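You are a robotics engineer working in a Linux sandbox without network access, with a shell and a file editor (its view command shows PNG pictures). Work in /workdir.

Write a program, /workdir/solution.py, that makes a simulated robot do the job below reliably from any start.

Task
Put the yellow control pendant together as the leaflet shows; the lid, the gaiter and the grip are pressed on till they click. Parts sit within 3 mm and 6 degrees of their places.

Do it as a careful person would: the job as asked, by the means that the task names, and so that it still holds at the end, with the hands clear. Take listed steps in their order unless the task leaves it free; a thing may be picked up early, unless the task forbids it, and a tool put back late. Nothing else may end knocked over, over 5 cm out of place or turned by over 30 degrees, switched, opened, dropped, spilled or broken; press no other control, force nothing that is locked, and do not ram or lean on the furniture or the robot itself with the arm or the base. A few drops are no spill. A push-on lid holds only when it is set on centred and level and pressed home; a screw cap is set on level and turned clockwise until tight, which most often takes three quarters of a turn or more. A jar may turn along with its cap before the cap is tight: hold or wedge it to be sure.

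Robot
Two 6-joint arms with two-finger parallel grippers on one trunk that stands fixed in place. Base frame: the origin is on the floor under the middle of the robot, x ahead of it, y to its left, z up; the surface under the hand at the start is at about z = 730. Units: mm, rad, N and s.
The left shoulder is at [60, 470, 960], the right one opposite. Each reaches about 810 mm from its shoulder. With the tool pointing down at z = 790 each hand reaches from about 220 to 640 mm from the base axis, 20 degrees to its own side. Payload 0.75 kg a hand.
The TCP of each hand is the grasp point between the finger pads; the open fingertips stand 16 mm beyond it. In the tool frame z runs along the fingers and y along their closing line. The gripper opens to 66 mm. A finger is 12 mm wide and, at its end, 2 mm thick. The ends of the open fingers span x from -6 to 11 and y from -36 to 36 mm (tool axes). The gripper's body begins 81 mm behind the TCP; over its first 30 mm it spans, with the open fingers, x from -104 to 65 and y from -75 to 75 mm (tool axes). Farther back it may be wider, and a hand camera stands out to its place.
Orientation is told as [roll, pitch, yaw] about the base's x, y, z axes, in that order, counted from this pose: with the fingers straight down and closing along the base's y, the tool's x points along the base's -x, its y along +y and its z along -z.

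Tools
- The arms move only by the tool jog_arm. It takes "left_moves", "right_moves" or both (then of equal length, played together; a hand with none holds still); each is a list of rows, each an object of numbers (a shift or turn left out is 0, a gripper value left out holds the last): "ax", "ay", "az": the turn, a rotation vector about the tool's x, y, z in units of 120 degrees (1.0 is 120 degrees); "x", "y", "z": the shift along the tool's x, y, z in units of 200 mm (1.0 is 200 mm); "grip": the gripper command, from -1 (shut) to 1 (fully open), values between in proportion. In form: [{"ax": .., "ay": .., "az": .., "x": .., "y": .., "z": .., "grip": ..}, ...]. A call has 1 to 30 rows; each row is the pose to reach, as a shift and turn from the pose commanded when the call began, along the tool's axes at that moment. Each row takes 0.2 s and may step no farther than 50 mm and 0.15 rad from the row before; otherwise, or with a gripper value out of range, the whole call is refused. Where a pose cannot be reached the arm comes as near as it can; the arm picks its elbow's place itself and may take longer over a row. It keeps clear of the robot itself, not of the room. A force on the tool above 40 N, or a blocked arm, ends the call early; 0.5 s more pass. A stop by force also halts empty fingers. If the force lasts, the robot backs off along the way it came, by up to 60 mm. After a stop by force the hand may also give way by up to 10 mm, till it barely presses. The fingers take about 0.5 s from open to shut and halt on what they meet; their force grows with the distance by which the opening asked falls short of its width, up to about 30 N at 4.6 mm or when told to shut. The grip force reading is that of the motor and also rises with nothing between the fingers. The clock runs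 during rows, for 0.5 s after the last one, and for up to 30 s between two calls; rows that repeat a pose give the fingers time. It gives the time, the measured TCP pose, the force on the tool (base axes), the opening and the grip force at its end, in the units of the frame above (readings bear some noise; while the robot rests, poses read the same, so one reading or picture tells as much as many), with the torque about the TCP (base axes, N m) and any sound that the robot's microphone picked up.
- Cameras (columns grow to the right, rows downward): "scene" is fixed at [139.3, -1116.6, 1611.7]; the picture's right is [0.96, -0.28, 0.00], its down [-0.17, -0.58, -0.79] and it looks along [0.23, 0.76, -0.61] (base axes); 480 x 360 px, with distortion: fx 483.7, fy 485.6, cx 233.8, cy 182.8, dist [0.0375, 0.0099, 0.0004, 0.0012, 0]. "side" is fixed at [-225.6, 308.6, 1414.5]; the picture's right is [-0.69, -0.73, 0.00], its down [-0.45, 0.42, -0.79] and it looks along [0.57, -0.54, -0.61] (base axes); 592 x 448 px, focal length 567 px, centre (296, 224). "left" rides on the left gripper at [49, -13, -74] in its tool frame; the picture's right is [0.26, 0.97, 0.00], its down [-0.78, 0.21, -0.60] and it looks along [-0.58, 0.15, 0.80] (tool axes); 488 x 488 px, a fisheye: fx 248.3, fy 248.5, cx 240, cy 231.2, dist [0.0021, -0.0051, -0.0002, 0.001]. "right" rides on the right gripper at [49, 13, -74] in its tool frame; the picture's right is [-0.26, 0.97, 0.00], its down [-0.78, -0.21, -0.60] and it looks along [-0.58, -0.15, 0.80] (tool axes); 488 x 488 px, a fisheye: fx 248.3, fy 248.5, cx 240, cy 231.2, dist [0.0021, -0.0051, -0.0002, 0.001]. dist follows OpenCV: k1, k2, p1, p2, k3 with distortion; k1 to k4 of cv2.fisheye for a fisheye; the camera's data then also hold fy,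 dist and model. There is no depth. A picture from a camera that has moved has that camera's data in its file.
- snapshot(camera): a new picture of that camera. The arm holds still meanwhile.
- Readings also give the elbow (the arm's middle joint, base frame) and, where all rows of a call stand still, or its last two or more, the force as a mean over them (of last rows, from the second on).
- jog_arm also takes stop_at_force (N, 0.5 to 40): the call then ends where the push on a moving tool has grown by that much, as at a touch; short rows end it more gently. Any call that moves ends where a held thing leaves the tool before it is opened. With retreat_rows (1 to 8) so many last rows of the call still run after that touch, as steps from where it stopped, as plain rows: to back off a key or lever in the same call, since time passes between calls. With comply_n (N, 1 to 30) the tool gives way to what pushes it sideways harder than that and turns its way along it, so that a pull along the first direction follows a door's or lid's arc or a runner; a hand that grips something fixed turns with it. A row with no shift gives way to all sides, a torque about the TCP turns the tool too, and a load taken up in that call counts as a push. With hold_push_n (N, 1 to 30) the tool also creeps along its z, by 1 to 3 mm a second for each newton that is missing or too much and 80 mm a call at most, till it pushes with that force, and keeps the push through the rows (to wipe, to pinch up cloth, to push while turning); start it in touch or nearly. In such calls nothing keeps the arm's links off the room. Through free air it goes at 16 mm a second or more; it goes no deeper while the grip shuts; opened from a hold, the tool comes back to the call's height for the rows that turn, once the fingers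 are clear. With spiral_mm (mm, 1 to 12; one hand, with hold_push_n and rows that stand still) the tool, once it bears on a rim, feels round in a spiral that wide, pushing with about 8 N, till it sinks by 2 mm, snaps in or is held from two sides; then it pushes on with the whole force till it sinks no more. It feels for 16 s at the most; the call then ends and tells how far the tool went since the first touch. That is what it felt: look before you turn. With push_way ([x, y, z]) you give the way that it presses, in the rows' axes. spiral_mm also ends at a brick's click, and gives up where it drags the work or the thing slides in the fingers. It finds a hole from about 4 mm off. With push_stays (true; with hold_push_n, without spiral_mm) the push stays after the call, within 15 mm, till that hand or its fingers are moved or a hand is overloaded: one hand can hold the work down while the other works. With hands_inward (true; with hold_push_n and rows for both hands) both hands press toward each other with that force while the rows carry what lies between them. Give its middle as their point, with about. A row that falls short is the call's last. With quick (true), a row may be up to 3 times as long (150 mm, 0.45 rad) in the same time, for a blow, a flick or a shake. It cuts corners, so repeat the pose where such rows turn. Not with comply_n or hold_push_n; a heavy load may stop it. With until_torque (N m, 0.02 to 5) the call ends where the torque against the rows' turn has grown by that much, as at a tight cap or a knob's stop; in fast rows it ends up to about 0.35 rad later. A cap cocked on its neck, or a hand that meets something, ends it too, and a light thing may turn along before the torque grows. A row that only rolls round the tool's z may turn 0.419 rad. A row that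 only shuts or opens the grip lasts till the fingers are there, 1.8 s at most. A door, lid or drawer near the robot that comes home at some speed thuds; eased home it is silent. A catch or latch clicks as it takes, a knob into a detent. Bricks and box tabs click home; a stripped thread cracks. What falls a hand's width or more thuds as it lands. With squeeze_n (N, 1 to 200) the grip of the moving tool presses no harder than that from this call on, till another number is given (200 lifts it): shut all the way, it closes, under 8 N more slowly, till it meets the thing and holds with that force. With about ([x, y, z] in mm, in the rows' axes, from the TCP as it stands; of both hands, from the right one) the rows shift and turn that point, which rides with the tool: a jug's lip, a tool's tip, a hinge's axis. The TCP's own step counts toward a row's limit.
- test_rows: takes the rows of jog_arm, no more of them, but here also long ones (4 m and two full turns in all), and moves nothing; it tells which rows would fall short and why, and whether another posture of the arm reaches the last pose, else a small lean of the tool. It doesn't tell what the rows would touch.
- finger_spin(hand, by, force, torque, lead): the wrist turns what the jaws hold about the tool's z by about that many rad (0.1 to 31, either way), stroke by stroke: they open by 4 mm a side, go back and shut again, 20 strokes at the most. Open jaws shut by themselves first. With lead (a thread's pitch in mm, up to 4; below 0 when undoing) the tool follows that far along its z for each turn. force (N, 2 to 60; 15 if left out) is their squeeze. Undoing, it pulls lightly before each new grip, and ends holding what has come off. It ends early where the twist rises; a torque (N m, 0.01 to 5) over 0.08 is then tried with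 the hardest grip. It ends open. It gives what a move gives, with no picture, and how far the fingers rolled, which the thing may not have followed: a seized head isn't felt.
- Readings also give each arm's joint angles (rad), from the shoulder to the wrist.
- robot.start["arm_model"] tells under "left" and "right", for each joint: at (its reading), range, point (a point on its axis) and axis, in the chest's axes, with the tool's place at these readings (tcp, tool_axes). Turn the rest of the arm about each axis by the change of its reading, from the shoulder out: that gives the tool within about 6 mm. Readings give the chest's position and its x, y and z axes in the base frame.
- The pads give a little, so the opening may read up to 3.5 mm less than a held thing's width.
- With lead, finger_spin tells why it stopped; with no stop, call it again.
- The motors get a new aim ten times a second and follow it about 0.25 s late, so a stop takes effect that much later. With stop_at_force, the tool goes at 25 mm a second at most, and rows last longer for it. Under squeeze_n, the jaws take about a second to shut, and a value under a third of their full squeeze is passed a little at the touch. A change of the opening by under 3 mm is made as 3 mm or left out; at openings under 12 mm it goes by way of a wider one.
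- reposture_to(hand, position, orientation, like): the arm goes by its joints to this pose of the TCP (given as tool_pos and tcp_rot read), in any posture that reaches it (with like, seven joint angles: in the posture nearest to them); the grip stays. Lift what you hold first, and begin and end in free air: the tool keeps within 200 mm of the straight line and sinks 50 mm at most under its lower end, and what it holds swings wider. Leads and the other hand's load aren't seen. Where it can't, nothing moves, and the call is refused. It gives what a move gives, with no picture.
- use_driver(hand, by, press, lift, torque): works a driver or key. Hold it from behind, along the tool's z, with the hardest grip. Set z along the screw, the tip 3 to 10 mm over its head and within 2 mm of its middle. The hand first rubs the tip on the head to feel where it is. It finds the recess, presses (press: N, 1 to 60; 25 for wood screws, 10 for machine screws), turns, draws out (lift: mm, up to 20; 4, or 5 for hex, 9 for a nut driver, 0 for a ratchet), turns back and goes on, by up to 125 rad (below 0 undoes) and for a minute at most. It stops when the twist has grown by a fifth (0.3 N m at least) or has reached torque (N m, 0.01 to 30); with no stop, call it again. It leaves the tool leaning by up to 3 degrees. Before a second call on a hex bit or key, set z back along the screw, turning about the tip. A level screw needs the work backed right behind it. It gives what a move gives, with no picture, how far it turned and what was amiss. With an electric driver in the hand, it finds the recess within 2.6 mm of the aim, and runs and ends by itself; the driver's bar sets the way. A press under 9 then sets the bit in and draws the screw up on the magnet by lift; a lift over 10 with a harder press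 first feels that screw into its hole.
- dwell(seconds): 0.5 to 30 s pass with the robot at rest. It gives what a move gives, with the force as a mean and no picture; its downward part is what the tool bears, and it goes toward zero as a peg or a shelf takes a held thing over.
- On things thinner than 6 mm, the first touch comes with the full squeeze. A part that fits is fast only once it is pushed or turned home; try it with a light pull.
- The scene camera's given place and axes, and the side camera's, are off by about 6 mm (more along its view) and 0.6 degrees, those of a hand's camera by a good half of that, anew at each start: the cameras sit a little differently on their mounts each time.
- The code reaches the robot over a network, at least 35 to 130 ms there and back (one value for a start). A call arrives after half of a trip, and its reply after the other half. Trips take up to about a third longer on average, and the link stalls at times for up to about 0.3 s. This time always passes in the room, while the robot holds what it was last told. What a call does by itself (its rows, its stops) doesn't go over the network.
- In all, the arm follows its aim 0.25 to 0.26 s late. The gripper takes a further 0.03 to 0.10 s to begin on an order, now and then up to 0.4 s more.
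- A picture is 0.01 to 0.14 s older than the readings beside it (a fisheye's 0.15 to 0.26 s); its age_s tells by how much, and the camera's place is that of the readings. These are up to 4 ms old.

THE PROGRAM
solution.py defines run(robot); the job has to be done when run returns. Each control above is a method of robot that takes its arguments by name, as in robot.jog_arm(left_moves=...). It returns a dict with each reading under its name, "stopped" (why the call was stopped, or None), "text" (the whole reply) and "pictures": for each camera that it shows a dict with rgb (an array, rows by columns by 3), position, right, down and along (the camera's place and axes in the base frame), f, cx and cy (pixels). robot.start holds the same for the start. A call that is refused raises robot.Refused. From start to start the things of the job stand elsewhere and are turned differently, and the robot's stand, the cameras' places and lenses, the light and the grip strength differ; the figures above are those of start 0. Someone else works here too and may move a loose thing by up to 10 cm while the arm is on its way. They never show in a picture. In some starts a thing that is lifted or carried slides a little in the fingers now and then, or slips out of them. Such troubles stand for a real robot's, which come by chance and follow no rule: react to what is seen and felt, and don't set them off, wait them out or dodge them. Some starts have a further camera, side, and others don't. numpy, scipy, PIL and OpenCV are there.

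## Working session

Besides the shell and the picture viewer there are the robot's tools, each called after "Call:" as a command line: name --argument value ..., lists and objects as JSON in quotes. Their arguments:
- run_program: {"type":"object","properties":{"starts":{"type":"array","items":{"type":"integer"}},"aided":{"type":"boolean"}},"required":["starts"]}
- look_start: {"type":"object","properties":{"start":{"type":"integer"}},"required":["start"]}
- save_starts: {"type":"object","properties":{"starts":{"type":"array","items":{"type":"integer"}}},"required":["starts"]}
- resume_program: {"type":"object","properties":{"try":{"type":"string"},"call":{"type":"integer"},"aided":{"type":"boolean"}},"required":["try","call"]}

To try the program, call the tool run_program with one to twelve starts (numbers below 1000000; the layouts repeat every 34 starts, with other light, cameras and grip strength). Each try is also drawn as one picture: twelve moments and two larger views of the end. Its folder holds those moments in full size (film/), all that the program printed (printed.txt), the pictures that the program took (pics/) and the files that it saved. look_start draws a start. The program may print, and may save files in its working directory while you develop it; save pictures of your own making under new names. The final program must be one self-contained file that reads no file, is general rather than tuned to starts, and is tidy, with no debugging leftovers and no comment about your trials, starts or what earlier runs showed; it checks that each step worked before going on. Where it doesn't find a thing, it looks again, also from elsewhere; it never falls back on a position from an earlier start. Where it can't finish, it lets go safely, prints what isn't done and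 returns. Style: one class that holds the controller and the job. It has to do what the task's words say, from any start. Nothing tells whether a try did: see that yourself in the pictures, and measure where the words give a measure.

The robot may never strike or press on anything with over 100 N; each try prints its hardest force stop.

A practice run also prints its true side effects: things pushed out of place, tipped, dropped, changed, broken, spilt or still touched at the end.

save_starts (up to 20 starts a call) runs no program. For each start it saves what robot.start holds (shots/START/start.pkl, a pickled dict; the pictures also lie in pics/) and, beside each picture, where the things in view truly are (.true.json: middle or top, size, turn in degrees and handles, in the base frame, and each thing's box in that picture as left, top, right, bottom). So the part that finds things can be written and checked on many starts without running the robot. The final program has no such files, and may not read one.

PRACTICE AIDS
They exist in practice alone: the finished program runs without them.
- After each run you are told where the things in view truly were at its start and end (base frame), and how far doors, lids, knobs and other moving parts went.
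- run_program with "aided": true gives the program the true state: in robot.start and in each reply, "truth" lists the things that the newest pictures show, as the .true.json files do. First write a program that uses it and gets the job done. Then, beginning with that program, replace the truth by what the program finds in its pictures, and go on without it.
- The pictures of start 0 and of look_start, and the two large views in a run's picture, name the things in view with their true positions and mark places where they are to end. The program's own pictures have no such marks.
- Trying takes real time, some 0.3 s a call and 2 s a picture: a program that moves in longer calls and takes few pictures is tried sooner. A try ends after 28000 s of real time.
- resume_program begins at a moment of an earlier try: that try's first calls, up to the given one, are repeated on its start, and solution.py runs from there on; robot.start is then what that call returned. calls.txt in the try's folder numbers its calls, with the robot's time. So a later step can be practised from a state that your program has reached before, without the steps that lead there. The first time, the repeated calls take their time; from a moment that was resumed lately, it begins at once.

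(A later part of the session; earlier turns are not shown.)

```bash
cd /workdir; cat > tab.py <<'E'
import json,glob,pickle,numpy as np
T={}
for s in range(34):
    d={}
    for f in glob.glob(f'shots/{s}/pics/*.true.json'):
        for t in json.load(open(f))['things']:
            d[(t['name'],tuple(t['centre']))]=t
    T[s]=list(d.values())
pickle.dump(T,open('truth_all.pkl','wb'))
names=sorted({t['name'] for s in T for t in T[s]})
for n in names:
    print('==',n)
    for s in T:
        print(s,' | '.join(f"{t['centre']} yaw {t['yaw']} tilt {t['tilt']} sz {t['size']} {t['foot_top_z']}" for t in T[s] if t['name']==n))
E
python3 tab.py > tab.txt; grep -c . tab.txt; grep == tab.txt; grep -A34 -E '== (pendant case|joystick|wooden|lid gasket)' tab.txt
```

```text
455
== clamp collar
== damper ring
== joystick board
== lid gasket
== mould leaflet
== pendant case
== pendant leaflet
== pendant lid
== rubber keypad
== slot grommet
== stick gaiter
== stick grip
== wooden board rest
== joystick board
0 [613.0, 96.0, 771.0] yaw -99.0 tilt 21 sz [142.0, 36.0, 75.0] [730.0, 813.0]
1 [383.0, 105.0, 778.0] yaw 113.0 tilt 20 sz [142.0, 36.0, 75.0] [730.0, 825.0]
2 [497.0, 220.0, 778.0] yaw 75.0 tilt 9 sz [142.0, 36.0, 75.0] [730.0, 827.0]
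3 [408.0, 211.0, 780.0] yaw 90.0 tilt 10 sz [142.0, 36.0, 75.0] [730.0, 829.0]
4 [476.0, 271.0, 773.0] yaw -96.0 tilt 8 sz [142.0, 36.0, 75.0] [725.0, 820.0]
5 [418.0, 246.0, 775.0] yaw -110.0 tilt 7 sz [142.0, 36.0, 75.0] [729.0, 821.0]
6 [357.0, 89.0, 779.0] yaw -103.0 tilt 0 sz [142.0, 36.0, 75.0] [742.0, 817.0]
7 [420.0, 123.0, 779.0] yaw -97.0 tilt 0 sz [142.0, 36.0, 75.0] [742.0, 817.0]
8 [475.0, 192.0, 775.0] yaw -102.0 tilt 7 sz [142.0, 36.0, 75.0] [729.0, 821.0]
9 [400.0, 126.0, 779.0] yaw -76.0 tilt 0 sz [142.0, 36.0, 75.0] [742.0, 817.0]
10 [555.0, 231.0, 776.0] yaw 69.0 tilt 7 sz [142.0, 36.0, 75.0] [730.0, 822.0]
11 [471.0, 75.0, 779.0] yaw -100.0 tilt 0 sz [142.0, 36.0, 75.0] [742.0, 817.0]
12 [429.0, 151.0, 777.0] yaw 101.0 tilt 8 sz [142.0, 36.0, 75.0] [730.0, 825.0]
13 [452.0, 125.0, 779.0] yaw -92.0 tilt 0 sz [142.0, 36.0, 75.0] [742.0, 817.0]
14 [477.0, 116.0, 779.0] yaw -97.0 tilt 0 sz [142.0, 36.0, 75.0] [742.0, 817.0]
15 [372.0, 131.0, 777.0] yaw 72.0 tilt 7 sz [142.0, 36.0, 75.0] [730.0, 823.0]
16 [442.0, 205.0, 774.0] yaw -117.0 tilt 5 sz [142.0, 36.0, 75.0] [730.0, 818.0]
17 [466.0, 113.0, 779.0] yaw 96.0 tilt 0 sz [142.0, 36.0, 75.0] [742.0, 817.0]
18 [520.0, 148.0, 779.0] yaw -77.0 tilt 0 sz [142.0, 36.0, 75.0] [742.0, 817.0]
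19 [382.0, 147.0, 779.0] yaw -82.0 tilt 0 sz [142.0, 36.0, 75.0] [742.0, 817.0]
20 [443.0, 116.0, 779.0] yaw -96.0 tilt 0 sz [142.0, 36.0, 75.0] [742.0, 817.0]
21 [503.0, 126.0, 779.0] yaw -106.0 tilt 0 sz [142.0, 36.0, 75.0] [742.0, 817.0]
22 [368.0, 46.0, 767.0] yaw 174.0 tilt 0 sz [142.0, 36.0, 75.0] [730.0, 805.0]
23 [453.0, 225.0, 776.0] yaw 76.0 tilt 7 sz [142.0, 36.0, 75.0] [730.0, 822.0]
24 [623.0, 36.0, 771.0] yaw -102.0 tilt 20 sz [142.0, 36.0, 75.0] [730.0, 813.0]
25 [553.0, -51.0, 767.0] yaw -91.0 tilt 0 sz [142.0, 36.0, 75.0] [730.0, 805.0]
26 [495.0, 154.0, 779.0] yaw -81.0 tilt 0 sz [142.0, 36.0, 75.0] [742.0, 817.0]
27 [466.0, 127.0, 779.0] yaw 104.0 tilt 0 sz [142.0, 36.0, 75.0] [742.0, 817.0]
28 [338.0, 10.0, 779.0] yaw 106.0 tilt 0 sz [142.0, 36.0, 75.0] [742.0, 817.0]
29 [444.0, 233.0, 777.0] yaw 121.0 tilt 9 sz [142.0, 36.0, 75.0] [730.0, 824.0]
30 [373.0, 147.0, 778.0] yaw 90.0 tilt 9 sz [142.0, 36.0, 75.0] [730.0, 826.0]
31 [593.0, 215.0, 767.0] yaw -92.0 tilt 0 sz [142.0, 36.0, 75.0] [730.0, 805.0]
32 [422.0, -81.0, 767.0] yaw 77.0 tilt 0 sz [142.0, 36.0, 75.0] [730.0, 805.0]
33 [371.0, 144.0, 779.0] yaw -73.0 tilt 0 sz [142.0, 36.0, 75.0] [742.0, 817.0]
== lid gasket
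0 [545.0, 58.0, 744.0] yaw -93.0 tilt 0 sz [186.0, 54.0, 4.0] [742.0, 746.0]
1 [509.0, 106.0, 744.0] yaw -82.0 tilt 0 sz [186.0, 54.0, 4.0] [742.0, 746.0]
2 [570.0, 138.0, 744.0] yaw -108.0 tilt 0 sz [186.0, 54.0, 4.0] [742.0, 746.0]
3 [477.0, 165.0, 744.0] yaw -88.0 tilt 0 sz [186.0, 54.0, 4.0] [742.0, 746.0]
4 [508.0, 151.0, 744.0] yaw -115.0 tilt 0 sz [186.0, 54.0, 4.0] [742.0, 746.0]
5 [491.0, 156.0, 744.0] yaw -95.0 tilt 0 sz [186.0, 54.0, 4.0] [742.0, 746.0]
6 [438.0, 70.0, 744.0] yaw -103.0 tilt 0 sz [186.0, 54.0, 4.0] [742.0, 746.0]
7 [503.0, 113.0, 744.0] yaw -97.0 tilt 0 sz [186.0, 54.0, 4.0] [742.0, 746.0]
8 [566.0, 107.0, 744.0] yaw -89.0 tilt 0 sz [186.0, 54.0, 4.0] [742.0, 746.0]
9 [508.0, 139.0, 744.0] yaw -88.0 tilt 0 sz [186.0, 54.0, 4.0] [742.0, 746.0]
10 [655.0, 164.0, 744.0] yaw -83.0 tilt 0 sz [186.0, 54.0, 4.0] [742.0, 746.0]
11 [553.0, 60.0, 744.0] yaw -100.0 tilt 0 sz [186.0, 54.0, 4.0] [742.0, 746.0]
12 [516.0, 97.0, 744.0] yaw -84.0 tilt 0 sz [186.0, 54.0, 4.0] [742.0, 746.0]
13 [561.0, 142.0, 744.0] yaw -90.0 tilt 0 sz [186.0, 54.0, 4.0] [742.0, 746.0]
14 [537.0, 108.0, 744.0] yaw -106.0 tilt 0 sz [186.0, 54.0, 4.0] [742.0, 746.0]
15 [435.0, 53.0, 744.0] yaw -96.0 tilt 0 sz [186.0, 54.0, 4.0] [742.0, 746.0]
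16 [487.0, 100.0, 744.0] yaw -90.0 tilt 0 sz [186.0, 54.0, 4.0] [742.0, 746.0]
17 [558.0, 140.0, 744.0] yaw -80.0 tilt 0 sz [186.0, 54.0, 4.0] [742.0, 746.0]
18 [601.0, 166.0, 744.0] yaw -77.0 tilt 0 sz [186.0, 54.0, 4.0] [742.0, 746.0]
19 [464.0, 159.0, 744.0] yaw -82.0 tilt 0 sz [186.0, 54.0, 4.0] [742.0, 746.0]
20 [533.0, 136.0, 744.0] yaw -77.0 tilt 0 sz [186.0, 54.0, 4.0] [742.0, 746.0]
21 [590.0, 137.0, 744.0] yaw -102.0 tilt 0 sz [186.0, 54.0, 4.0] [742.0, 746.0]
22 [478.0, 125.0, 744.0] yaw -90.0 tilt 0 sz [186.0, 54.0, 4.0] [742.0, 746.0]
23 [505.0, 142.0, 744.0] yaw -95.0 tilt 0 sz [186.0, 54.0, 4.0] [742.0, 746.0]
24 [567.0, 107.0, 744.0] yaw -98.0 tilt 0 sz [186.0, 54.0, 4.0] [742.0, 746.0]
25 [528.0, 143.0, 744.0] yaw -118.0 tilt 0 sz [186.0, 54.0, 4.0] [742.0, 746.0]
26 [577.0, 167.0, 744.0] yaw -81.0 tilt 0 sz [186.0, 54.0, 4.0] [742.0, 746.0]
27 [555.0, 150.0, 744.0] yaw -85.0 tilt 0 sz [186.0, 54.0, 4.0] [742.0, 746.0]
28 [437.0, 47.0, 744.0] yaw -83.0 tilt 0 sz [186.0, 54.0, 4.0] [742.0, 746.0]
29 [520.0, 156.0, 744.0] yaw -97.0 tilt 0 sz [186.0, 54.0, 4.0] [742.0, 746.0]
30 [448.0, 70.0, 744.0] yaw -102.0 tilt 0 sz [186.0, 54.0, 4.0] [742.0, 746.0]
31 [518.0, 150.0, 744.0] yaw -98.0 tilt 0 sz [186.0, 54.0, 4.0] [742.0, 746.0]
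32 [534.0, 93.0, 744.0] yaw -84.0 tilt 0 sz [186.0, 54.0, 4.0] [742.0, 746.0]
33 [453.0, 117.0, 744.0] yaw -90.0 tilt 0 sz [186.0, 54.0, 4.0] [742.0, 746.0]
--
== pendant case
0 [457.0, -210.0, 754.0] yaw -91.0 tilt 0 sz [220.0, 96.0, 48.0] [730.0, 778.0]
1 [422.0, -137.0, 754.0] yaw -88.0 tilt 0 sz [220.0, 96.0, 48.0] [730.0, 778.0]
2 [520.0, -110.0, 754.0] yaw -90.0 tilt 0 sz [220.0, 96.0, 48.0] [730.0, 778.0]
3 [397.0, -133.0, 754.0] yaw 79.0 tilt 0 sz [220.0, 96.0, 48.0] [730.0, 778.0]
4 [449.0, -123.0, 754.0] yaw 113.0 tilt 0 sz [220.0, 96.0, 48.0] [730.0, 778.0]
5 [425.0, -109.0, 754.0] yaw -84.0 tilt 0 sz [220.0, 96.0, 48.0] [730.0, 778.0]
6 [431.0, -195.0, 754.0] yaw 85.0 tilt 0 sz [220.0, 96.0, 48.0] [730.0, 778.0]
7 [429.0, -76.0, 754.0] yaw -4.0 tilt 0 sz [220.0, 96.0, 48.0] [730.0, 778.0]
8 [482.0, -182.0, 754.0] yaw -91.0 tilt 0 sz [220.0, 96.0, 48.0] [730.0, 778.0]
9 [420.0, -120.0, 754.0] yaw -93.0 tilt 0 sz [220.0, 96.0, 48.0] [730.0, 778.0]
10 [496.0, -130.0, 754.0] yaw -87.0 tilt 0 sz [220.0, 96.0, 48.0] [730.0, 778.0]
11 [452.0, -188.0, 754.0] yaw -91.0 tilt 0 sz [220.0, 96.0, 48.0] [730.0, 778.0]
12 [420.0, -160.0, 754.0] yaw -90.0 tilt 0 sz [220.0, 96.0, 48.0] [730.0, 778.0]
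13 [520.0, -110.0, 754.0] yaw -90.0 tilt 0 sz [220.0, 96.0, 48.0] [730.0, 778.0]
14 [470.0, -160.0, 754.0] yaw -90.0 tilt 0 sz [220.0, 96.0, 48.0] [730.0, 778.0]
15 [372.0, -198.0, 754.0] yaw -90.0 tilt 0 sz [220.0, 96.0, 48.0] [730.0, 778.0]
16 [395.0, -117.0, 754.0] yaw 91.0 tilt 0 sz [220.0, 96.0, 48.0] [730.0, 778.0]
17 [544.0, -108.0, 754.0] yaw -90.0 tilt 0 sz [220.0, 96.0, 48.0] [730.0, 778.0]
18 [496.0, -108.0, 754.0] yaw -89.0 tilt 0 sz [220.0, 96.0, 48.0] [730.0, 778.0]
19 [413.0, -110.0, 754.0] yaw 117.0 tilt 0 sz [220.0, 96.0, 48.0] [730.0, 778.0]
20 [463.0, -122.0, 754.0] yaw -91.0 tilt 0 sz [220.0, 96.0, 48.0] [730.0, 778.0]
21 [520.0, -110.0, 754.0] yaw -90.0 tilt 0 sz [220.0, 96.0, 48.0] [730.0, 778.0]
22 [417.0, -125.0, 754.0] yaw 89.0 tilt 0 sz [220.0, 96.0, 48.0] [730.0, 778.0]
23 [402.0, -99.0, 754.0] yaw -94.0 tilt 0 sz [220.0, 96.0, 48.0] [730.0, 778.0]
24 [517.0, -126.0, 754.0] yaw -89.0 tilt 0 sz [220.0, 96.0, 48.0] [730.0, 778.0]
25 [470.0, -110.0, 754.0] yaw -90.0 tilt 0 sz [220.0, 96.0, 48.0] [730.0, 778.0]
26 [520.0, -110.0, 754.0] yaw -90.0 tilt 0 sz [220.0, 96.0, 48.0] [730.0, 778.0]
27 [501.0, -96.0, 754.0] yaw -93.0 tilt 0 sz [220.0, 96.0, 48.0] [730.0, 778.0]
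28 [370.0, -210.0, 754.0] yaw -90.0 tilt 0 sz [220.0, 96.0, 48.0] [730.0, 778.0]
29 [416.0, -117.0, 754.0] yaw -93.0 tilt 0 sz [220.0, 96.0, 48.0] [730.0, 778.0]
30 [420.0, -160.0, 754.0] yaw -90.0 tilt 0 sz [220.0, 96.0, 48.0] [730.0, 778.0]
31 [447.0, -97.0, 754.0] yaw -91.0 tilt 0 sz [220.0, 96.0, 48.0] [730.0, 778.0]
32 [528.0, -186.0, 754.0] yaw -93.0 tilt 0 sz [220.0, 96.0, 48.0] [730.0, 778.0]
33 [408.0, -111.0, 754.0] yaw -93.0 tilt 0 sz [220.0, 96.0, 48.0] [730.0, 778.0]
--
== wooden board rest
0 [507.0, 60.0, 736.0] yaw -93.0 tilt 0 sz [94.0, 150.0, 12.0] [730.0, 742.0]
1 [471.0, 101.0, 736.0] yaw -82.0 tilt 0 sz [94.0, 150.0, 12.0] [730.0, 742.0]
2 [533.0, 149.0, 736.0] yaw -108.0 tilt 0 sz [94.0, 150.0, 12.0] [730.0, 742.0]
3 [439.0, 163.0, 736.0] yaw -88.0 tilt 0 sz [94.0, 150.0, 12.0] [730.0, 742.0]
4 [473.0, 167.0, 736.0] yaw -115.0 tilt 0 sz [94.0, 150.0, 12.0] [730.0, 742.0]
5 [453.0, 159.0, 736.0] yaw -95.0 tilt 0 sz [94.0, 150.0, 12.0] [730.0, 742.0]
6 [401.0, 79.0, 736.0] yaw -103.0 tilt 0 sz [94.0, 150.0, 12.0] [730.0, 742.0]
7 [465.0, 118.0, 736.0] yaw -97.0 tilt 0 sz [94.0, 150.0, 12.0] [730.0, 742.0]
8 [528.0, 107.0, 736.0] yaw -89.0 tilt 0 sz [94.0, 150.0, 12.0] [730.0, 742.0]
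9 [470.0, 138.0, 736.0] yaw -88.0 tilt 0 sz [94.0, 150.0, 12.0] [730.0, 742.0]
10 [617.0, 160.0, 736.0] yaw -83.0 tilt 0 sz [94.0, 150.0, 12.0] [730.0, 742.0]
11 [516.0, 67.0, 736.0] yaw -100.0 tilt 0 sz [94.0, 150.0, 12.0] [730.0, 742.0]
12 [478.0, 93.0, 736.0] yaw -84.0 tilt 0 sz [94.0, 150.0, 12.0] [730.0, 742.0]
13 [523.0, 142.0, 736.0] yaw -90.0 tilt 0 sz [94.0, 150.0, 12.0] [730.0, 742.0]
14 [500.0, 118.0, 736.0] yaw -106.0 tilt 0 sz [94.0, 150.0, 12.0] [730.0, 742.0]
15 [397.0, 57.0, 736.0] yaw -96.0 tilt 0 sz [94.0, 150.0, 12.0] [730.0, 742.0]
16 [449.0, 100.0, 736.0] yaw -90.0 tilt 0 sz [94.0, 150.0, 12.0] [730.0, 742.0]
17 [521.0, 133.0, 736.0] yaw -80.0 tilt 0 sz [94.0, 150.0, 12.0] [730.0, 742.0]
18 [564.0, 158.0, 736.0] yaw -77.0 tilt 0 sz [94.0, 150.0, 12.0] [730.0, 742.0]
19 [427.0, 154.0, 736.0] yaw -82.0 tilt 0 sz [94.0, 150.0, 12.0] [730.0, 742.0]
20 [496.0, 127.0, 736.0] yaw -77.0 tilt 0 sz [94.0, 150.0, 12.0] [730.0, 742.0]
21 [553.0, 145.0, 736.0] yaw -102.0 tilt 0 sz [94.0, 150.0, 12.0] [730.0, 742.0]
22 [440.0, 125.0, 736.0] yaw -90.0 tilt 0 sz [94.0, 150.0, 12.0] [730.0, 742.0]
23 [467.0, 145.0, 736.0] yaw -95.0 tilt 0 sz [94.0, 150.0, 12.0] [730.0, 742.0]
24 [530.0, 112.0, 736.0] yaw -98.0 tilt 0 sz [94.0, 150.0, 12.0] [730.0, 742.0]
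25 [494.0, 161.0, 736.0] yaw -118.0 tilt 0 sz [94.0, 150.0, 12.0] [730.0, 742.0]
26 [539.0, 161.0, 736.0] yaw -81.0 tilt 0 sz [94.0, 150.0, 12.0] [730.0, 742.0]
27 [517.0, 146.0, 736.0] yaw -85.0 tilt 0 sz [94.0, 150.0, 12.0] [730.0, 742.0]
28 [399.0, 42.0, 736.0] yaw -83.0 tilt 0 sz [94.0, 150.0, 12.0] [730.0, 742.0]
29 
30 [411.0, 78.0, 736.0] yaw -102.0 tilt 0 sz [94.0, 150.0, 12.0] [730.0, 742.0]
31 [481.0, 155.0, 736.0] yaw -98.0 tilt 0 sz [94.0, 150.0, 12.0] [730.0, 742.0]
32 [496.0, 89.0, 736.0] yaw -84.0 tilt 0 sz [94.0, 150.0, 12.0] [730.0, 742.0]
33 [415.0, 117.0, 736.0] yaw -90.0 tilt 0 sz [94.0, 150.0, 12.0] [730.0, 742.0]
```

```bash
cd /workdir; python3 -c "
import pickle
for s in range(34):
    d=pickle.load(open(f'shots/{s}/start.pkl','rb'))
    print(s,list(d['pictures']),d['left_tool_pos'],d['left_tcp_rot'],d['right_tool_pos'],d['right_tcp_rot'],d['chest position'],d['scene']['position'] if 'scene' in d else '')
"
```

```text
0 ['scene', 'right', 'left', 'side'] [288.5, -3.7, 1041.2] [0.023, 0.011, -0.005] [335.2, -365.2, 979.1] [-0.003, 0.015, 0.002] [-0.1, 0.2, 960.2] 
1 ['scene', 'right', 'left', 'side'] [284.9, -40.0, 942.6] [0.023, 0.01, -0.005] [290.7, -344.3, 989.1] [-0.007, 0.016, -0.002] [0.0, -0.1, 960.0] 
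2 ['scene', 'right', 'left', 'side'] [284.9, 51.2, 1048.4] [0.021, 0.012, -0.003] [381.4, -371.3, 1000.6] [-0.005, 0.02, 0.002] [-0.0, 0.1, 960.1] 
3 ['scene', 'right', 'left', 'side'] [288.0, -7.7, 944.5] [0.021, 0.011, -0.005] [288.3, -347.2, 992.1] [-0.009, 0.012, 0.002] [0.1, 0.0, 960.0] 
4 ['scene', 'right', 'left', 'side'] [287.0, -17.8, 944.0] [0.023, 0.012, -0.005] [367.6, -360.3, 1058.0] [-0.005, 0.016, 0.002] [0.2, -0.1, 960.1] 
5 ['scene', 'right', 'left', 'side'] [288.0, -3.5, 988.4] [0.023, 0.01, -0.007] [377.7, -355.3, 1057.2] [-0.005, 0.016, 0.002] [-0.1, 0.1, 959.9] 
6 ['scene', 'right', 'left', 'side'] [287.3, -3.4, 944.4] [0.023, 0.01, -0.005] [349.9, -351.8, 1040.5] [-0.007, 0.017, 0.002] [-0.0, 0.1, 960.1] 
7 ['scene', 'right', 'left', 'side'] [286.9, 35.3, 1068.9] [0.021, 0.01, -0.005] [330.4, -328.9, 1040.1] [-0.009, 0.016, 0.002] [-0.1, 0.1, 959.9] 
8 ['scene', 'right', 'left', 'side'] [284.7, -39.0, 943.5] [0.023, 0.011, -0.005] [335.1, -456.3, 1005.9] [-0.002, 0.017, 0.0] [-0.1, 0.1, 960.1] 
9 ['scene', 'right', 'left', 'side'] [351.2, 35.9, 1018.6] [0.019, 0.012, -0.003] [402.6, -421.2, 1018.9] [-0.003, 0.019, 0.002] [0.1, -0.1, 960.0] 
10 ['scene', 'right', 'left', 'side'] [352.2, 4.7, 971.1] [0.021, 0.012, -0.007] [325.8, -262.3, 1050.2] [-0.011, 0.016, 0.0] [0.2, -0.2, 960.1] 
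11 ['scene', 'right', 'left', 'side'] [288.5, 4.1, 1031.8] [0.021, 0.01, -0.005] [425.1, -391.8, 1060.0] [-0.005, 0.017, 0.004] [-0.1, 0.1, 960.1] 
12 ['scene', 'right', 'left', 'side'] [288.3, -5.1, 1003.5] [0.021, 0.011, -0.005] [392.8, -415.9, 1064.6] [-0.004, 0.017, 0.002] [-0.1, -0.0, 960.0] 
13 ['scene', 'right', 'left', 'side'] [288.2, 21.0, 1050.4] [0.021, 0.011, -0.005] [336.6, -248.1, 1064.1] [-0.012, 0.016, 0.0] [0.0, 0.2, 960.1] 
14 ['scene', 'right', 'left', 'side'] [287.6, -13.5, 995.0] [0.021, 0.012, -0.006] [310.9, -409.0, 1002.7] [-0.005, 0.017, 0.002] [-0.1, 0.0, 960.0] 
15 ['scene', 'right', 'left', 'side'] [287.2, -9.6, 943.6] [0.02, 0.012, -0.007] [368.8, -451.7, 1072.8] [0.0, 0.016, 0.0] [-0.1, 0.2, 960.2] 
16 ['scene', 'right', 'left', 'side'] [352.0, 18.6, 988.2] [0.019, 0.016, -0.005] [358.1, -354.9, 1039.1] [-0.005, 0.016, 0.002] [0.0, 0.0, 960.0] 
17 ['scene', 'right', 'left', 'side'] [349.8, 42.0, 984.8] [0.021, 0.014, -0.005] [399.9, -448.8, 1069.0] [0.002, 0.021, 0.002] [-0.2, 0.2, 960.0] 
18 ['scene', 'right', 'left', 'side'] [351.0, 35.9, 979.8] [0.019, 0.014, -0.003] [385.9, -384.3, 1056.4] [-0.005, 0.019, 0.002] [0.1, 0.1, 960.2] 
19 ['scene', 'right', 'left', 'side'] [287.9, 5.8, 945.0] [0.019, 0.01, -0.003] [470.7, -370.8, 981.6] [-0.007, 0.019, 0.002] [-0.1, -0.1, 959.8] 
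20 ['scene', 'right', 'left', 'side'] [345.5, 69.5, 978.1] [0.017, 0.014, -0.003] [345.7, -342.8, 1044.3] [-0.009, 0.015, 0.004] [-0.1, -0.1, 959.9] 
21 ['scene', 'right', 'left', 'side'] [343.5, 81.6, 1024.4] [0.017, 0.014, -0.007] [392.5, -257.8, 1030.9] [-0.011, 0.017, 0.001] [-0.1, 0.1, 960.0] 
22 ['scene', 'right', 'left', 'side'] [283.2, 59.6, 1054.3] [0.021, 0.012, -0.003] [404.1, -354.6, 1001.8] [-0.007, 0.019, 0.002] [-0.1, -0.0, 960.0] 
23 ['scene', 'right', 'left', 'side'] [286.8, -23.1, 943.4] [0.021, 0.011, -0.007] [403.3, -441.7, 1017.8] [-0.002, 0.019, 0.002] [0.0, 0.1, 960.0] 
24 ['scene', 'right', 'left', 'side'] [329.6, 128.7, 998.5] [0.017, 0.014, -0.001] [362.2, -207.6, 1033.8] [-0.012, 0.016, 0.005] [-0.0, -0.0, 959.8] 
25 ['scene', 'right', 'left', 'side'] [280.7, 70.6, 1062.1] [0.019, 0.01, -0.005] [373.4, -186.4, 1021.0] [-0.014, 0.016, 0.003] [0.1, -0.1, 960.0] 
26 ['scene', 'right', 'left', 'side'] [281.4, 67.3, 1067.3] [0.019, 0.012, -0.005] [418.5, -295.7, 983.7] [-0.009, 0.017, 0.002] [0.0, 0.2, 959.8] 
27 ['scene', 'right', 'left', 'side'] [346.3, 66.4, 994.8] [0.019, 0.012, -0.005] [377.2, -327.4, 1068.4] [-0.009, 0.019, 0.0] [0.2, 0.0, 960.2] 
28 ['scene', 'right', 'left', 'side'] [285.4, -30.0, 942.6] [0.023, 0.011, -0.009] [373.5, -405.3, 1003.8] [-0.003, 0.018, 0.002] [-0.0, 0.2, 960.0] 
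29 ['scene', 'right', 'left', 'side'] [407.0, 565.1, 934.3] [-0.007, 0.028, 0.003] [352.1, -394.9, 1042.4] [-0.003, 0.017, 0.002] [-0.0, -0.1, 960.2] 
30 ['scene', 'right', 'left', 'side'] [283.5, -45.9, 942.6] [0.023, 0.011, -0.007] [390.3, -410.8, 1045.1] [-0.005, 0.017, 0.0] [-0.0, -0.0, 960.0] 
31 ['scene', 'right', 'left', 'side'] [287.1, 13.5, 943.8] [0.019, 0.012, -0.007] [369.2, -374.1, 1066.5] [-0.007, 0.016, 0.003] [0.2, 0.1, 960.0] 
32 ['scene', 'right', 'left', 'side'] [288.4, 2.1, 1052.8] [0.023, 0.012, -0.007] [348.6, -387.8, 1007.8] [-0.005, 0.017, 0.002] [0.2, -0.1, 960.0] 
33 ['scene', 'right', 'left', 'side'] [286.0, -27.0, 942.8] [0.023, 0.011, -0.007] [325.3, -359.0, 1032.8] [-0.004, 0.016, 0.003] [-0.1, -0.0, 959.9] 
```

```bash
cd /workdir; grep -A34 -E '== (clamp|damper|pendant lid|rubber|slot|stick|pendant leaf|mould)' tab.txt | sed -E 's/\.0//g; s/ sz \[[0-9, ]*\]//g' | paste - - | cut -c1-260
```

```text
== clamp collar	0 [305, -183, 734] yaw -87 tilt 0 [730, 739]
1 [322, -99, 734] yaw 81 tilt 0 [730, 739]	2 [361, -59, 734] yaw 62 tilt 0 [730, 739]
3 [273, -214, 734] yaw -78 tilt 0 [730, 739]	4 [333, -407, 734] yaw -60 tilt 0 [730, 739]
5 [287, -282, 734] yaw -159 tilt 0 [730, 739]	6 [203, -116, 734] yaw 163 tilt 0 [730, 739]
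7 [472, -402, 734] yaw -170 tilt 0 [730, 739]	8 [309, -68, 734] yaw -158 tilt 0 [730, 739]
9 [256, -299, 734] yaw 2 tilt 0 [730, 739]	10 [374, -145, 734] yaw 104 tilt 0 [730, 739]
11 [309, -100, 734] yaw 20 tilt 0 [730, 739]	12 [284, -114, 734] yaw -155 tilt 0 [730, 739]
13 [395, -203, 734] yaw -10 tilt 0 [730, 739]	14 [357, -63, 734] yaw 51 tilt 0 [730, 739]
15 [256, -271, 734] yaw -78 tilt 0 [730, 739]	16 [364, -437, 734] yaw -92 tilt 0 [730, 739]
17 [417, -193, 734] yaw 70 tilt 0 [730, 739]	18 [373, -186, 734] yaw 31 tilt 0 [730, 739]
19 [196, -58, 734] yaw 42 tilt 0 [730, 739]	20 [588, -117, 734] yaw -178 tilt 0 [730, 739]
21 [379, -160, 734] yaw -100 tilt 0 [730, 739]	22 [338, -349, 734] yaw 45 tilt 0 [730, 739]
23 [376, -278, 734] yaw -61 tilt 0 [730, 739]	24 [401, -148, 734] yaw -124 tilt 0 [730, 739]
25 [374, -364, 734] yaw -40 tilt 0 [730, 739]	26 [507, -385, 734] yaw 57 tilt 0 [730, 739]
27 [392, -160, 734] yaw 57 tilt 0 [730, 739]	28 [215, -227, 734] yaw -44 tilt 0 [730, 739]
29 [254, -197, 734] yaw 134 tilt 0 [730, 739]	30 [280, -249, 734] yaw -30 tilt 0 [730, 739]
31 [326, -268, 734] yaw 134 tilt 0 [730, 739]	32 [339, -129, 734] yaw -119 tilt 0 [730, 739]
33 [512, -76, 734] yaw 71 tilt 0 [730, 739]	== damper ring
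0 [422, -397, 736] yaw 44 tilt 0 [730, 742] | [335, -393, 736] yaw 25 tilt 0 [730, 742]	1 [467, -326, 736] yaw 80 tilt 0 [730, 742] | [546, -383, 736] yaw -89 tilt 0 [730, 742]
2 [651, -321, 736] yaw -82 tilt 0 [730, 742] | [670, -241, 736] yaw 45 tilt 0 [730, 742]	3 [543, -108, 736] yaw -109 tilt 0 [730, 742] | [249, -380, 736] yaw -106 tilt 0 [730, 742]
4 [306, -55, 736] yaw 170 tilt 0 [730, 742] | [509, -398, 736] yaw -25 tilt 0 [730, 742]	5 [530, -32, 736] yaw 19 tilt 0 [730, 742] | [458, -336, 736] yaw 106 tilt 0 [730, 742]
6 [400, -361, 736] yaw -55 tilt 0 [730, 742] | [265, -162, 736] yaw 91 tilt 0 [730, 742]	7 [449, -186, 736] yaw 13 tilt 0 [730, 742] | [558, -213, 736] yaw 148 tilt 0 [730, 742]
8 [335, -304, 736] yaw 8 tilt 0 [730, 742] | [601, -417, 736] yaw 58 tilt 0 [730, 742]	9 [305, -226, 736] yaw -5 tilt 0 [730, 742] | [532, -399, 736] yaw -166 tilt 0 [730, 742]
10 [599, -253, 736] yaw -11 tilt 0 [730, 742] | [429, -342, 736] yaw 112 tilt 0 [730, 742]	11 [612, -239, 736] yaw -137 tilt 0 [730, 742] | [480, -24, 736] yaw -105 tilt 0 [730, 742]
12 [275, -230, 736] yaw -44 tilt 0 [730, 742] | [350, -309, 736] yaw 138 tilt 0 [730, 742]	13 [599, -24, 736] yaw 25 tilt 0 [730, 742] | [399, -289, 736] yaw 44 tilt 0 [730, 742]
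14 [468, -374, 736] yaw 46 tilt 0 [730, 742] | [337, -398, 736] yaw 162 tilt 0 [730, 742]	15 [499, -419, 736] yaw 19 tilt 0 [730, 742] | [226, -371, 736] yaw -149 tilt 0 [730, 742]
16 [446, -259, 736] yaw 3 tilt 0 [730, 742] | [472, -174, 736] yaw -143 tilt 0 [730, 742]	17 [539, -257, 736] yaw -129 tilt 0 [730, 742] | [503, -274, 736] yaw 100 tilt 0 [730, 742]
18 [553, -350, 736] yaw 38 tilt 0 [730, 742] | [543, -398, 736] yaw -91 tilt 0 [730, 742]	19 [459, -265, 736] yaw 158 tilt 0 [730, 742] | [262, -299, 736] yaw -157 tilt 0 [730, 742]
20 [591, -35, 736] yaw 111 tilt 0 [730, 742] | [543, -406, 736] yaw 8 tilt 0 [730, 742]	21 [620, -131, 736] yaw 168 tilt 0 [730, 742] | [598, -315, 736] yaw 144 tilt 0 [730, 742]
22 [512, -53, 736] yaw 57 tilt 0 [730, 742] | [320, -414, 736] yaw 44 tilt 0 [730, 742]	23 [310, -248, 736] yaw -128 tilt 0 [730, 742] | [306, -418, 736] yaw 41 tilt 0 [730, 742]
24 [529, -290, 736] yaw -16 tilt 0 [730, 742] | [586, -358, 736] yaw 166 tilt 0 [730, 742]	25 [565, -272, 736] yaw -155 tilt 0 [730, 742] | [379, -246, 736] yaw 38 tilt 0 [730, 742]
26 [395, -114, 736] yaw -113 tilt 0 [730, 742] | [434, -93, 736] yaw 51 tilt 0 [730, 742]	27 [452, -277, 736] yaw 1 tilt 0 [730, 742] | [535, -237, 736] yaw 68 tilt 0 [730, 742]
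28 [271, -541, 736] yaw -173 tilt 0 [730, 742] | [378, -434, 736] yaw 173 tilt 0 [730, 742]	29 [398, -321, 736] yaw 143 tilt 0 [730, 742] | [531, -384, 736] yaw -9 tilt 0 [730, 742]
30 [331, -75, 736] yaw 32 tilt 0 [730, 742] | [310, -144, 736] yaw 156 tilt 0 [730, 742]	31 [365, -363, 736] yaw 56 tilt 0 [730, 742] | [280, -85, 736] yaw -78 tilt 0 [730, 742]
32 [359, -244, 736] yaw -149 tilt 0 [730, 742] | [332, -404, 736] yaw 13 tilt 0 [730, 742]	33 [537, -177, 736] yaw 165 tilt 0 [730, 742] | [224, -303, 736] yaw -118 tilt 0 [730, 742]
--	== mould leaflet
0 	1 
2 	3 
4 	5 
6 	7 
8 	9 
10 	11 
12 	13 
14 	15 
16 	17 
18 	19 [590, -741, 863] yaw 0 tilt 0 [730, 995]
20 	21 
22 	23 [640, -741, 863] yaw 0 tilt 0 [730, 995]
24 	25 
26 	27 
28 	29 
30 	31 
32 	33 
--	== pendant leaflet
0 [746, -259, 863] yaw -82 tilt 0 [730, 995]	1 [668, -138, 863] yaw -90 tilt 0 [730, 995]
2 	3 [708, -39, 863] yaw -103 tilt 0 [730, 995]
4 [689, -212, 863] yaw -86 tilt 0 [730, 995]	5 [674, -130, 863] yaw -87 tilt 0 [730, 995]
6 [660, -205, 863] yaw -76 tilt 0 [730, 995]	7 
8 	9 [672, -84, 863] yaw -89 tilt 0 [730, 995]
10 	11 
12 [696, -204, 863] yaw -83 tilt 0 [730, 995]	13 
14 	15 [642, -231, 863] yaw -87 tilt 0 [730, 995]
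16 [680, -48, 863] yaw -92 tilt 0 [730, 995]	17 
18 	19 [634, -87, 863] yaw -88 tilt 0 [730, 995]
20 	21 
22 [704, -120, 863] yaw -104 tilt 0 [730, 995]	23 
24 	25 [716, -181, 863] yaw -91 tilt 0 [730, 995]
26 [806, -181, 863] yaw -104 tilt 0 [730, 995]	27 
28 [633, -165, 863] yaw -84 tilt 0 [730, 995]	29 
30 [694, -105, 863] yaw -98 tilt 0 [730, 995]	31 [707, -101, 863] yaw -93 tilt 0 [730, 995]
32 	33 [686, -70, 863] yaw -83 tilt 0 [730, 995]
== pendant lid	0 [341, 84, 738] yaw -71 tilt 0 [730, 746]
1 [230, 62, 738] yaw -91 tilt 0 [730, 746]	2 [330, 95, 738] yaw -92 tilt 0 [730, 746]
3 [263, 131, 738] yaw -69 tilt 0 [730, 746]	4 [267, 94, 738] yaw -94 tilt 0 [730, 746]
5 [272, 114, 738] yaw -101 tilt 0 [730, 746]	6 [273, 95, 738] yaw 91 tilt 0 [730, 746]
7 [309, 120, 738] yaw -83 tilt 0 [730, 746]	8 [373, 94, 738] yaw -95 tilt 0 [730, 746]
9 [269, 81, 738] yaw -102 tilt 0 [730, 746]	10 [366, 126, 738] yaw 65 tilt 0 [730, 746]
11 [325, 115, 738] yaw -87 tilt 0 [730, 746]	12 [271, 86, 738] yaw -82 tilt 0 [730, 746]
13 [327, -9, 738] yaw -92 tilt 0 [730, 746]	14 [349, 101, 738] yaw -75 tilt 0 [730, 746]
15 [214, 33, 738] yaw -78 tilt 0 [730, 746]	16 [304, 160, 738] yaw 79 tilt 0 [730, 746]
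17 [328, 76, 738] yaw -93 tilt 0 [730, 746]	18 [368, 119, 738] yaw -90 tilt 0 [730, 746]
19 [233, 175, 738] yaw -117 tilt 0 [730, 746]	20 [363, 138, 738] yaw 86 tilt 0 [730, 746]
21 [368, 128, 738] yaw -88 tilt 0 [730, 746]	22 [239, 111, 738] yaw -99 tilt 0 [730, 746]
23 [266, 26, 738] yaw 86 tilt 0 [730, 746]	24 [365, 141, 738] yaw -104 tilt 0 [730, 746]
25 [314, 62, 738] yaw 95 tilt 0 [730, 746]	26 [362, 86, 738] yaw -79 tilt 0 [730, 746]
27 [351, 99, 738] yaw -99 tilt 0 [730, 746]	28 [227, 16, 738] yaw -102 tilt 0 [730, 746]
29 [298, -9, 738] yaw -81 tilt 0 [730, 746]	30 [238, 62, 738] yaw -84 tilt 0 [730, 746]
31 [300, 146, 738] yaw 98 tilt 0 [730, 746]	32 [288, 28, 738] yaw 84 tilt 0 [730, 746]
33 [256, 42, 738] yaw -109 tilt 0 [730, 746]	== rubber keypad
0 [557, -278, 744] yaw 163 tilt 0 [730, 758]	1 [472, -463, 744] yaw 76 tilt 0 [730, 758]
2 [540, -267, 744] yaw 120 tilt 0 [730, 758]	3 [499, -441, 744] yaw 5 tilt 0 [730, 758]
4 [397, -326, 744] yaw -170 tilt 0 [730, 758]	5 [484, -285, 744] yaw 82 tilt 0 [730, 758]
6 [461, -394, 744] yaw 45 tilt 0 [730, 758]	7 [296, -266, 744] yaw 75 tilt 0 [730, 758]
8 [379, -386, 744] yaw -90 tilt 0 [730, 758]	9 [412, -349, 744] yaw -92 tilt 0 [730, 758]
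10 [568, -380, 744] yaw 6 tilt 0 [730, 758]	11 [583, -89, 744] yaw 22 tilt 0 [730, 758]
12 [527, -231, 744] yaw 114 tilt 0 [730, 758]	13 [592, -310, 744] yaw -4 tilt 0 [730, 758]
14 [596, -431, 744] yaw 30 tilt 0 [730, 758]	15 [355, -435, 744] yaw 146 tilt 0 [730, 758]
16 [258, -112, 744] yaw -77 tilt 0 [730, 758]	17 [441, -351, 744] yaw -90 tilt 0 [730, 758]
18 [433, -292, 744] yaw -36 tilt 0 [730, 758]	19 [344, -315, 744] yaw -170 tilt 0 [730, 758]
20 [282, -324, 744] yaw -20 tilt 0 [730, 758]	21 [628, -208, 744] yaw -69 tilt 0 [730, 758]
22 [308, -47, 744] yaw 48 tilt 0 [730, 758]	23 [302, -366, 744] yaw 18 tilt 0 [730, 758]
24 [412, 1, 744] yaw -90 tilt 0 [730, 758]	25 [354, -142, 744] yaw -77 tilt 0 [730, 758]
26 [587, -276, 744] yaw 107 tilt 0 [730, 758]	27 [597, -293, 744] yaw 139 tilt 0 [730, 758]
28 [449, -390, 744] yaw 128 tilt 0 [730, 758]	29 [360, -397, 744] yaw 14 tilt 0 [730, 758]
30 [465, -340, 744] yaw 97 tilt 0 [730, 758]	31 [496, -447, 744] yaw 97 tilt 0 [730, 758]
32 [482, -396, 744] yaw 102 tilt 0 [730, 758]	33 [510, -252, 744] yaw 9 tilt 0 [730, 758]
== slot grommet	0 [482, -45, 739] yaw 117 tilt 0 [730, 748] | [324, -331, 739] yaw -62 tilt 0 [730, 748]
1 [538, -35, 739] yaw -10 tilt 0 [730, 748] | [344, -366, 739] yaw -177 tilt 0 [730, 748]	2 [612, -73, 739] yaw -49 tilt 0 [730, 748] | [359, -303, 739] yaw -10 tilt 0 [730, 748]
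3 [232, -75, 739] yaw 63 tilt 0 [730, 748] | [370, -303, 739] yaw 173 tilt 0 [730, 748]	4 [247, -259, 739] yaw 48 tilt 0 [730, 748] | [409, -381, 739] yaw 22 tilt 0 [730, 748]
5 [248, -89, 739] yaw -80 tilt 0 [730, 748] | [535, -402, 739] yaw 159 tilt 0 [730, 748]	6 [250, -368, 739] yaw 121 tilt 0 [730, 748] | [222, -207, 739] yaw 16 tilt 0 [730, 748]
7 [350, -382, 739] yaw -72 tilt 0 [730, 748] | [407, -417, 739] yaw -112 tilt 0 [730, 748]	8 [578, -265, 739] yaw -47 tilt 0 [730, 748] | [286, -390, 739] yaw -132 tilt 0 [730, 748]
9 [305, -92, 739] yaw 56 tilt 0 [730, 748] | [420, -288, 739] yaw 146 tilt 0 [730, 748]	10 [491, -416, 739] yaw 8 tilt 0 [730, 748] | [353, -221, 739] yaw 49 tilt 0 [730, 748]
11 [360, -189, 739] yaw 47 tilt 0 [730, 748] | [551, -371, 739] yaw -113 tilt 0 [730, 748]	12 [415, -390, 739] yaw -154 tilt 0 [730, 748] | [302, -357, 739] yaw 94 tilt 0 [730, 748]
13 [578, -262, 739] yaw -165 tilt 0 [730, 748] | [333, -163, 739] yaw -18 tilt 0 [730, 748]	14 [313, -188, 739] yaw -31 tilt 0 [730, 748] | [321, -324, 739] yaw -114 tilt 0 [730, 748]
15 [332, -490, 739] yaw -131 tilt 0 [730, 748] | [387, -375, 739] yaw 78 tilt 0 [730, 748]	16 [527, -130, 739] yaw -88 tilt 0 [730, 748] | [274, -354, 739] yaw -37 tilt 0 [730, 748]
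17 [332, -157, 739] yaw -62 tilt 0 [730, 748] | [380, -354, 739] yaw -17 tilt 0 [730, 748]	18 [358, -294, 739] yaw 144 tilt 0 [730, 748] | [515, -350, 739] yaw -9 tilt 0 [730, 748]
19 [277, -243, 739] yaw 79 tilt 0 [730, 748] | [226, -153, 739] yaw -12 tilt 0 [730, 748]	20 [374, -400, 739] yaw 8 tilt 0 [730, 748] | [575, -241, 739] yaw 70 tilt 0 [730, 748]
21 [376, -104, 739] yaw -94 tilt 0 [730, 748] | [500, -315, 739] yaw 152 tilt 0 [730, 748]	22 [463, -297, 739] yaw 90 tilt 0 [730, 748] | [535, -239, 739] yaw -163 tilt 0 [730, 748]
23 [566, -208, 739] yaw 140 tilt 0 [730, 748] | [532, -277, 739] yaw 52 tilt 0 [730, 748]	24 [429, -427, 739] yaw -29 tilt 0 [730, 748] | [359, -19, 739] yaw -163 tilt 0 [730, 748]
25 [294, -99, 739] yaw 52 tilt 0 [730, 748] | [380, -8, 739] yaw -97 tilt 0 [730, 748]	26 [631, -177, 739] yaw -96 tilt 0 [730, 748] | [531, -270, 739] yaw -90 tilt 0 [730, 748]
27 [464, -339, 739] yaw -68 tilt 0 [730, 748] | [444, -398, 739] yaw 141 tilt 0 [730, 748]	28 [289, -158, 739] yaw 173 tilt 0 [730, 748] | [286, -211, 739] yaw 93 tilt 0 [730, 748]
29 [538, -161, 739] yaw 79 tilt 0 [730, 748] | [283, -286, 739] yaw -167 tilt 0 [730, 748]	30 [533, -188, 739] yaw -102 tilt 0 [730, 748] | [252, -331, 739] yaw 1 tilt 0 [730, 748]
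31 [321, -154, 739] yaw -179 tilt 0 [730, 748] | [492, -258, 739] yaw -160 tilt 0 [730, 748]	32 [401, -420, 739] yaw 180 tilt 0 [730, 748] | [323, -343, 739] yaw 144 tilt 0 [730, 748]
33 [239, -114, 739] yaw 133 tilt 0 [730, 748] | [306, -428, 739] yaw 41 tilt 0 [730, 748]	== stick gaiter
0 [503, -376, 747] yaw 86 tilt 0 [730, 764]	1 [526, -201, 747] yaw -99 tilt 0 [730, 764]
2 [499, -431, 747] yaw 147 tilt 0 [730, 764]	3 [507, -233, 747] yaw 98 tilt 0 [730, 764]
4 [530, -313, 747] yaw 83 tilt 0 [730, 764]	5 [281, -378, 747] yaw 31 tilt 0 [730, 764]
6 [324, -142, 747] yaw 133 tilt 0 [730, 764]	7 [510, -289, 747] yaw 4 tilt 0 [730, 764]
8 [318, -199, 747] yaw 102 tilt 0 [730, 764]	9 [506, -297, 747] yaw -117 tilt 0 [730, 764]
10 [442, -286, 747] yaw -168 tilt 0 [730, 764]	11 [335, -450, 747] yaw -114 tilt 0 [730, 764]
12 [528, -74, 747] yaw -27 tilt 0 [730, 764]	13 [408, -423, 747] yaw 1 tilt 0 [730, 764]
14 [575, -258, 747] yaw -17 tilt 0 [730, 764]	15 [473, -236, 747] yaw 159 tilt 0 [730, 764]
16 [605, -349, 747] yaw 74 tilt 0 [730, 764]	17 [329, -212, 747] yaw 98 tilt 0 [730, 764]
18 [604, -291, 747] yaw 31 tilt 0 [730, 764]	19 [354, -446, 747] yaw 170 tilt 0 [730, 764]
20 [296, -165, 747] yaw -8 tilt 0 [730, 764]	21 [530, -395, 747] yaw 179 tilt 0 [730, 764]
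22 [449, -371, 747] yaw 21 tilt 0 [730, 764]	23 [430, -427, 747] yaw -115 tilt 0 [730, 764]
24 [355, -289, 747] yaw -49 tilt 0 [730, 764]	25 [475, -311, 747] yaw 11 tilt 0 [730, 764]
26 [594, -349, 747] yaw -167 tilt 0 [730, 764]	27 [625, -208, 747] yaw 35 tilt 0 [730, 764]
28 [288, -403, 747] yaw -95 tilt 0 [730, 764]	29 [474, -271, 747] yaw 5 tilt 0 [730, 764]
30 [400, -394, 747] yaw -81 tilt 0 [730, 764]	31 [431, -329, 747] yaw -22 tilt 0 [730, 764]
32 [410, -336, 747] yaw 21 tilt 0 [730, 764]	33 [424, -340, 747] yaw 49 tilt 0 [730, 764]
== stick grip	0 [372, -192, 743] yaw 31 tilt 0 [730, 757]
1 [247, -153, 743] yaw 177 tilt 0 [730, 757]	2 [569, -460, 743] yaw 162 tilt 0 [730, 757]
3 [456, -361, 743] yaw 155 tilt 0 [730, 757]	4 [310, -98, 743] yaw 42 tilt 0 [730, 757]
5 [361, -328, 743] yaw -24 tilt 0 [730, 757]	6 [237, -318, 743] yaw -26 tilt 0 [730, 757]
7 [501, -169, 743] yaw -29 tilt 0 [730, 757]	8 [275, 26, 743] yaw 114 tilt 0 [730, 757]
9 [279, -152, 743] yaw 17 tilt 0 [730, 757]	10 [417, -394, 743] yaw -29 tilt 0 [730, 757]
11 [328, -362, 743] yaw -15 tilt 0 [730, 757]	12 [377, -493, 743] yaw -95 tilt 0 [730, 757]
13 [397, -20, 743] yaw 17 tilt 0 [730, 757]	14 [592, -52, 743] yaw -104 tilt 0 [730, 757]
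15 [233, -185, 743] yaw 165 tilt 0 [730, 757]	16 [409, -338, 743] yaw 89 tilt 0 [730, 757]
17 [405, -10, 743] yaw -158 tilt 0 [730, 757]	18 [587, -184, 743] yaw 4 tilt 0 [730, 757]
19 [217, -329, 743] yaw 78 tilt 0 [730, 757]	20 [361, -47, 743] yaw -14 tilt 0 [730, 757]
21 [489, -270, 743] yaw -13 tilt 0 [730, 757]	22 [302, -245, 743] yaw -92 tilt 0 [730, 757]
23 [546, -26, 743] yaw 12 tilt 0 [730, 757]	24 [610, -177, 743] yaw -156 tilt 0 [730, 757]
25 [307, -272, 743] yaw 64 tilt 0 [730, 757]	26 [364, -308, 743] yaw -103 tilt 0 [730, 757]
27 [339, -289, 743] yaw 80 tilt 0 [730, 757]	28 [288, -275, 743] yaw -69 tilt 0 [730, 757]
29 [446, -352, 743] yaw 42 tilt 0 [730, 757]	30 [282, -430, 743] yaw 66 tilt 0 [730, 757]
31 [567, -92, 743] yaw 103 tilt 0 [730, 757]	32 [364, 73, 743] yaw -25 tilt 0 [730, 757]
33 [379, -268, 743] yaw -154 tilt 0 [730, 757]	
```

```bash
cd /workdir; cat > solution.py <<'E'
import numpy as np, pickle
from scipy.spatial.transform import Rotation as Rot
R0=np.diag([-1.,1,-1])
def Rof(rpy): return Rot.from_euler('xyz',rpy).as_matrix()@R0
LOG=[]
def run(robot):
    st={'r':robot.start}
    print(robot.start.get('truth'))
    print([a for a in dir(robot) if not a.startswith('_')])
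    cmd={h:(np.array(robot.start[h+'_tool_pos']),Rof(robot.start[h+'_tcp_rot'])) for h in('left','right')}
    def go(h,p,R,grip=None):
        p0,Ra=cmd[h]; p=np.array(p,float)
        d=Ra.T@(p-p0); w=Rot.from_matrix(Ra.T@R).as_rotvec()
        n=int(max(np.linalg.norm(d)/35,np.linalg.norm(w)/0.12))+1
        rows=[]
        for i in list(range(1,n+1))+[n,n]:
            t=i/n
            rows.append(dict(zip(['x','y','z','ax','ay','az'],[float(v) for v in list(d*t/200)+list(w*t/2.0944)])))
            if grip is not None: rows[-1]['grip']=grip
        r=robot.jog_arm(**{h+'_moves':rows})
        cmd[h]=(p,R)
        print('go',h,p,Rot.from_matrix(R@R0).as_euler('xyz').round(3),'->',r[h+'_tool_pos'],r[h+'_tcp_rot'],r[h+'_ft_force'],r['stopped'],list(r['pictures']),r['time'])
        return r
    def snap(c):
        r=robot.snapshot(camera=c); LOG.append(r); return r
    r=go('left',[300,200,1000],Rof([0,0,0]))
    print(r['text'])
    for p,pit in [([600,-240,980],-0.3),([640,-130,960],-0.35),([650,-240,960],-0.35),([665,-350,960],-0.35),([620,-350,880],-0.35),([605,-240,880],-0.35),([590,-130,880],-0.35),([560,-140,820],-0.35),([575,-240,820],-0.35),([590,-350,820],-0.35)]:
        go('right',p,Rof([0,pit,0.14]))
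        r=snap('right')
    print(r['text'])
    print(r.keys())
    pickle.dump(LOG,open('log.pkl','wb'))
E
```

```text
(no output)
```

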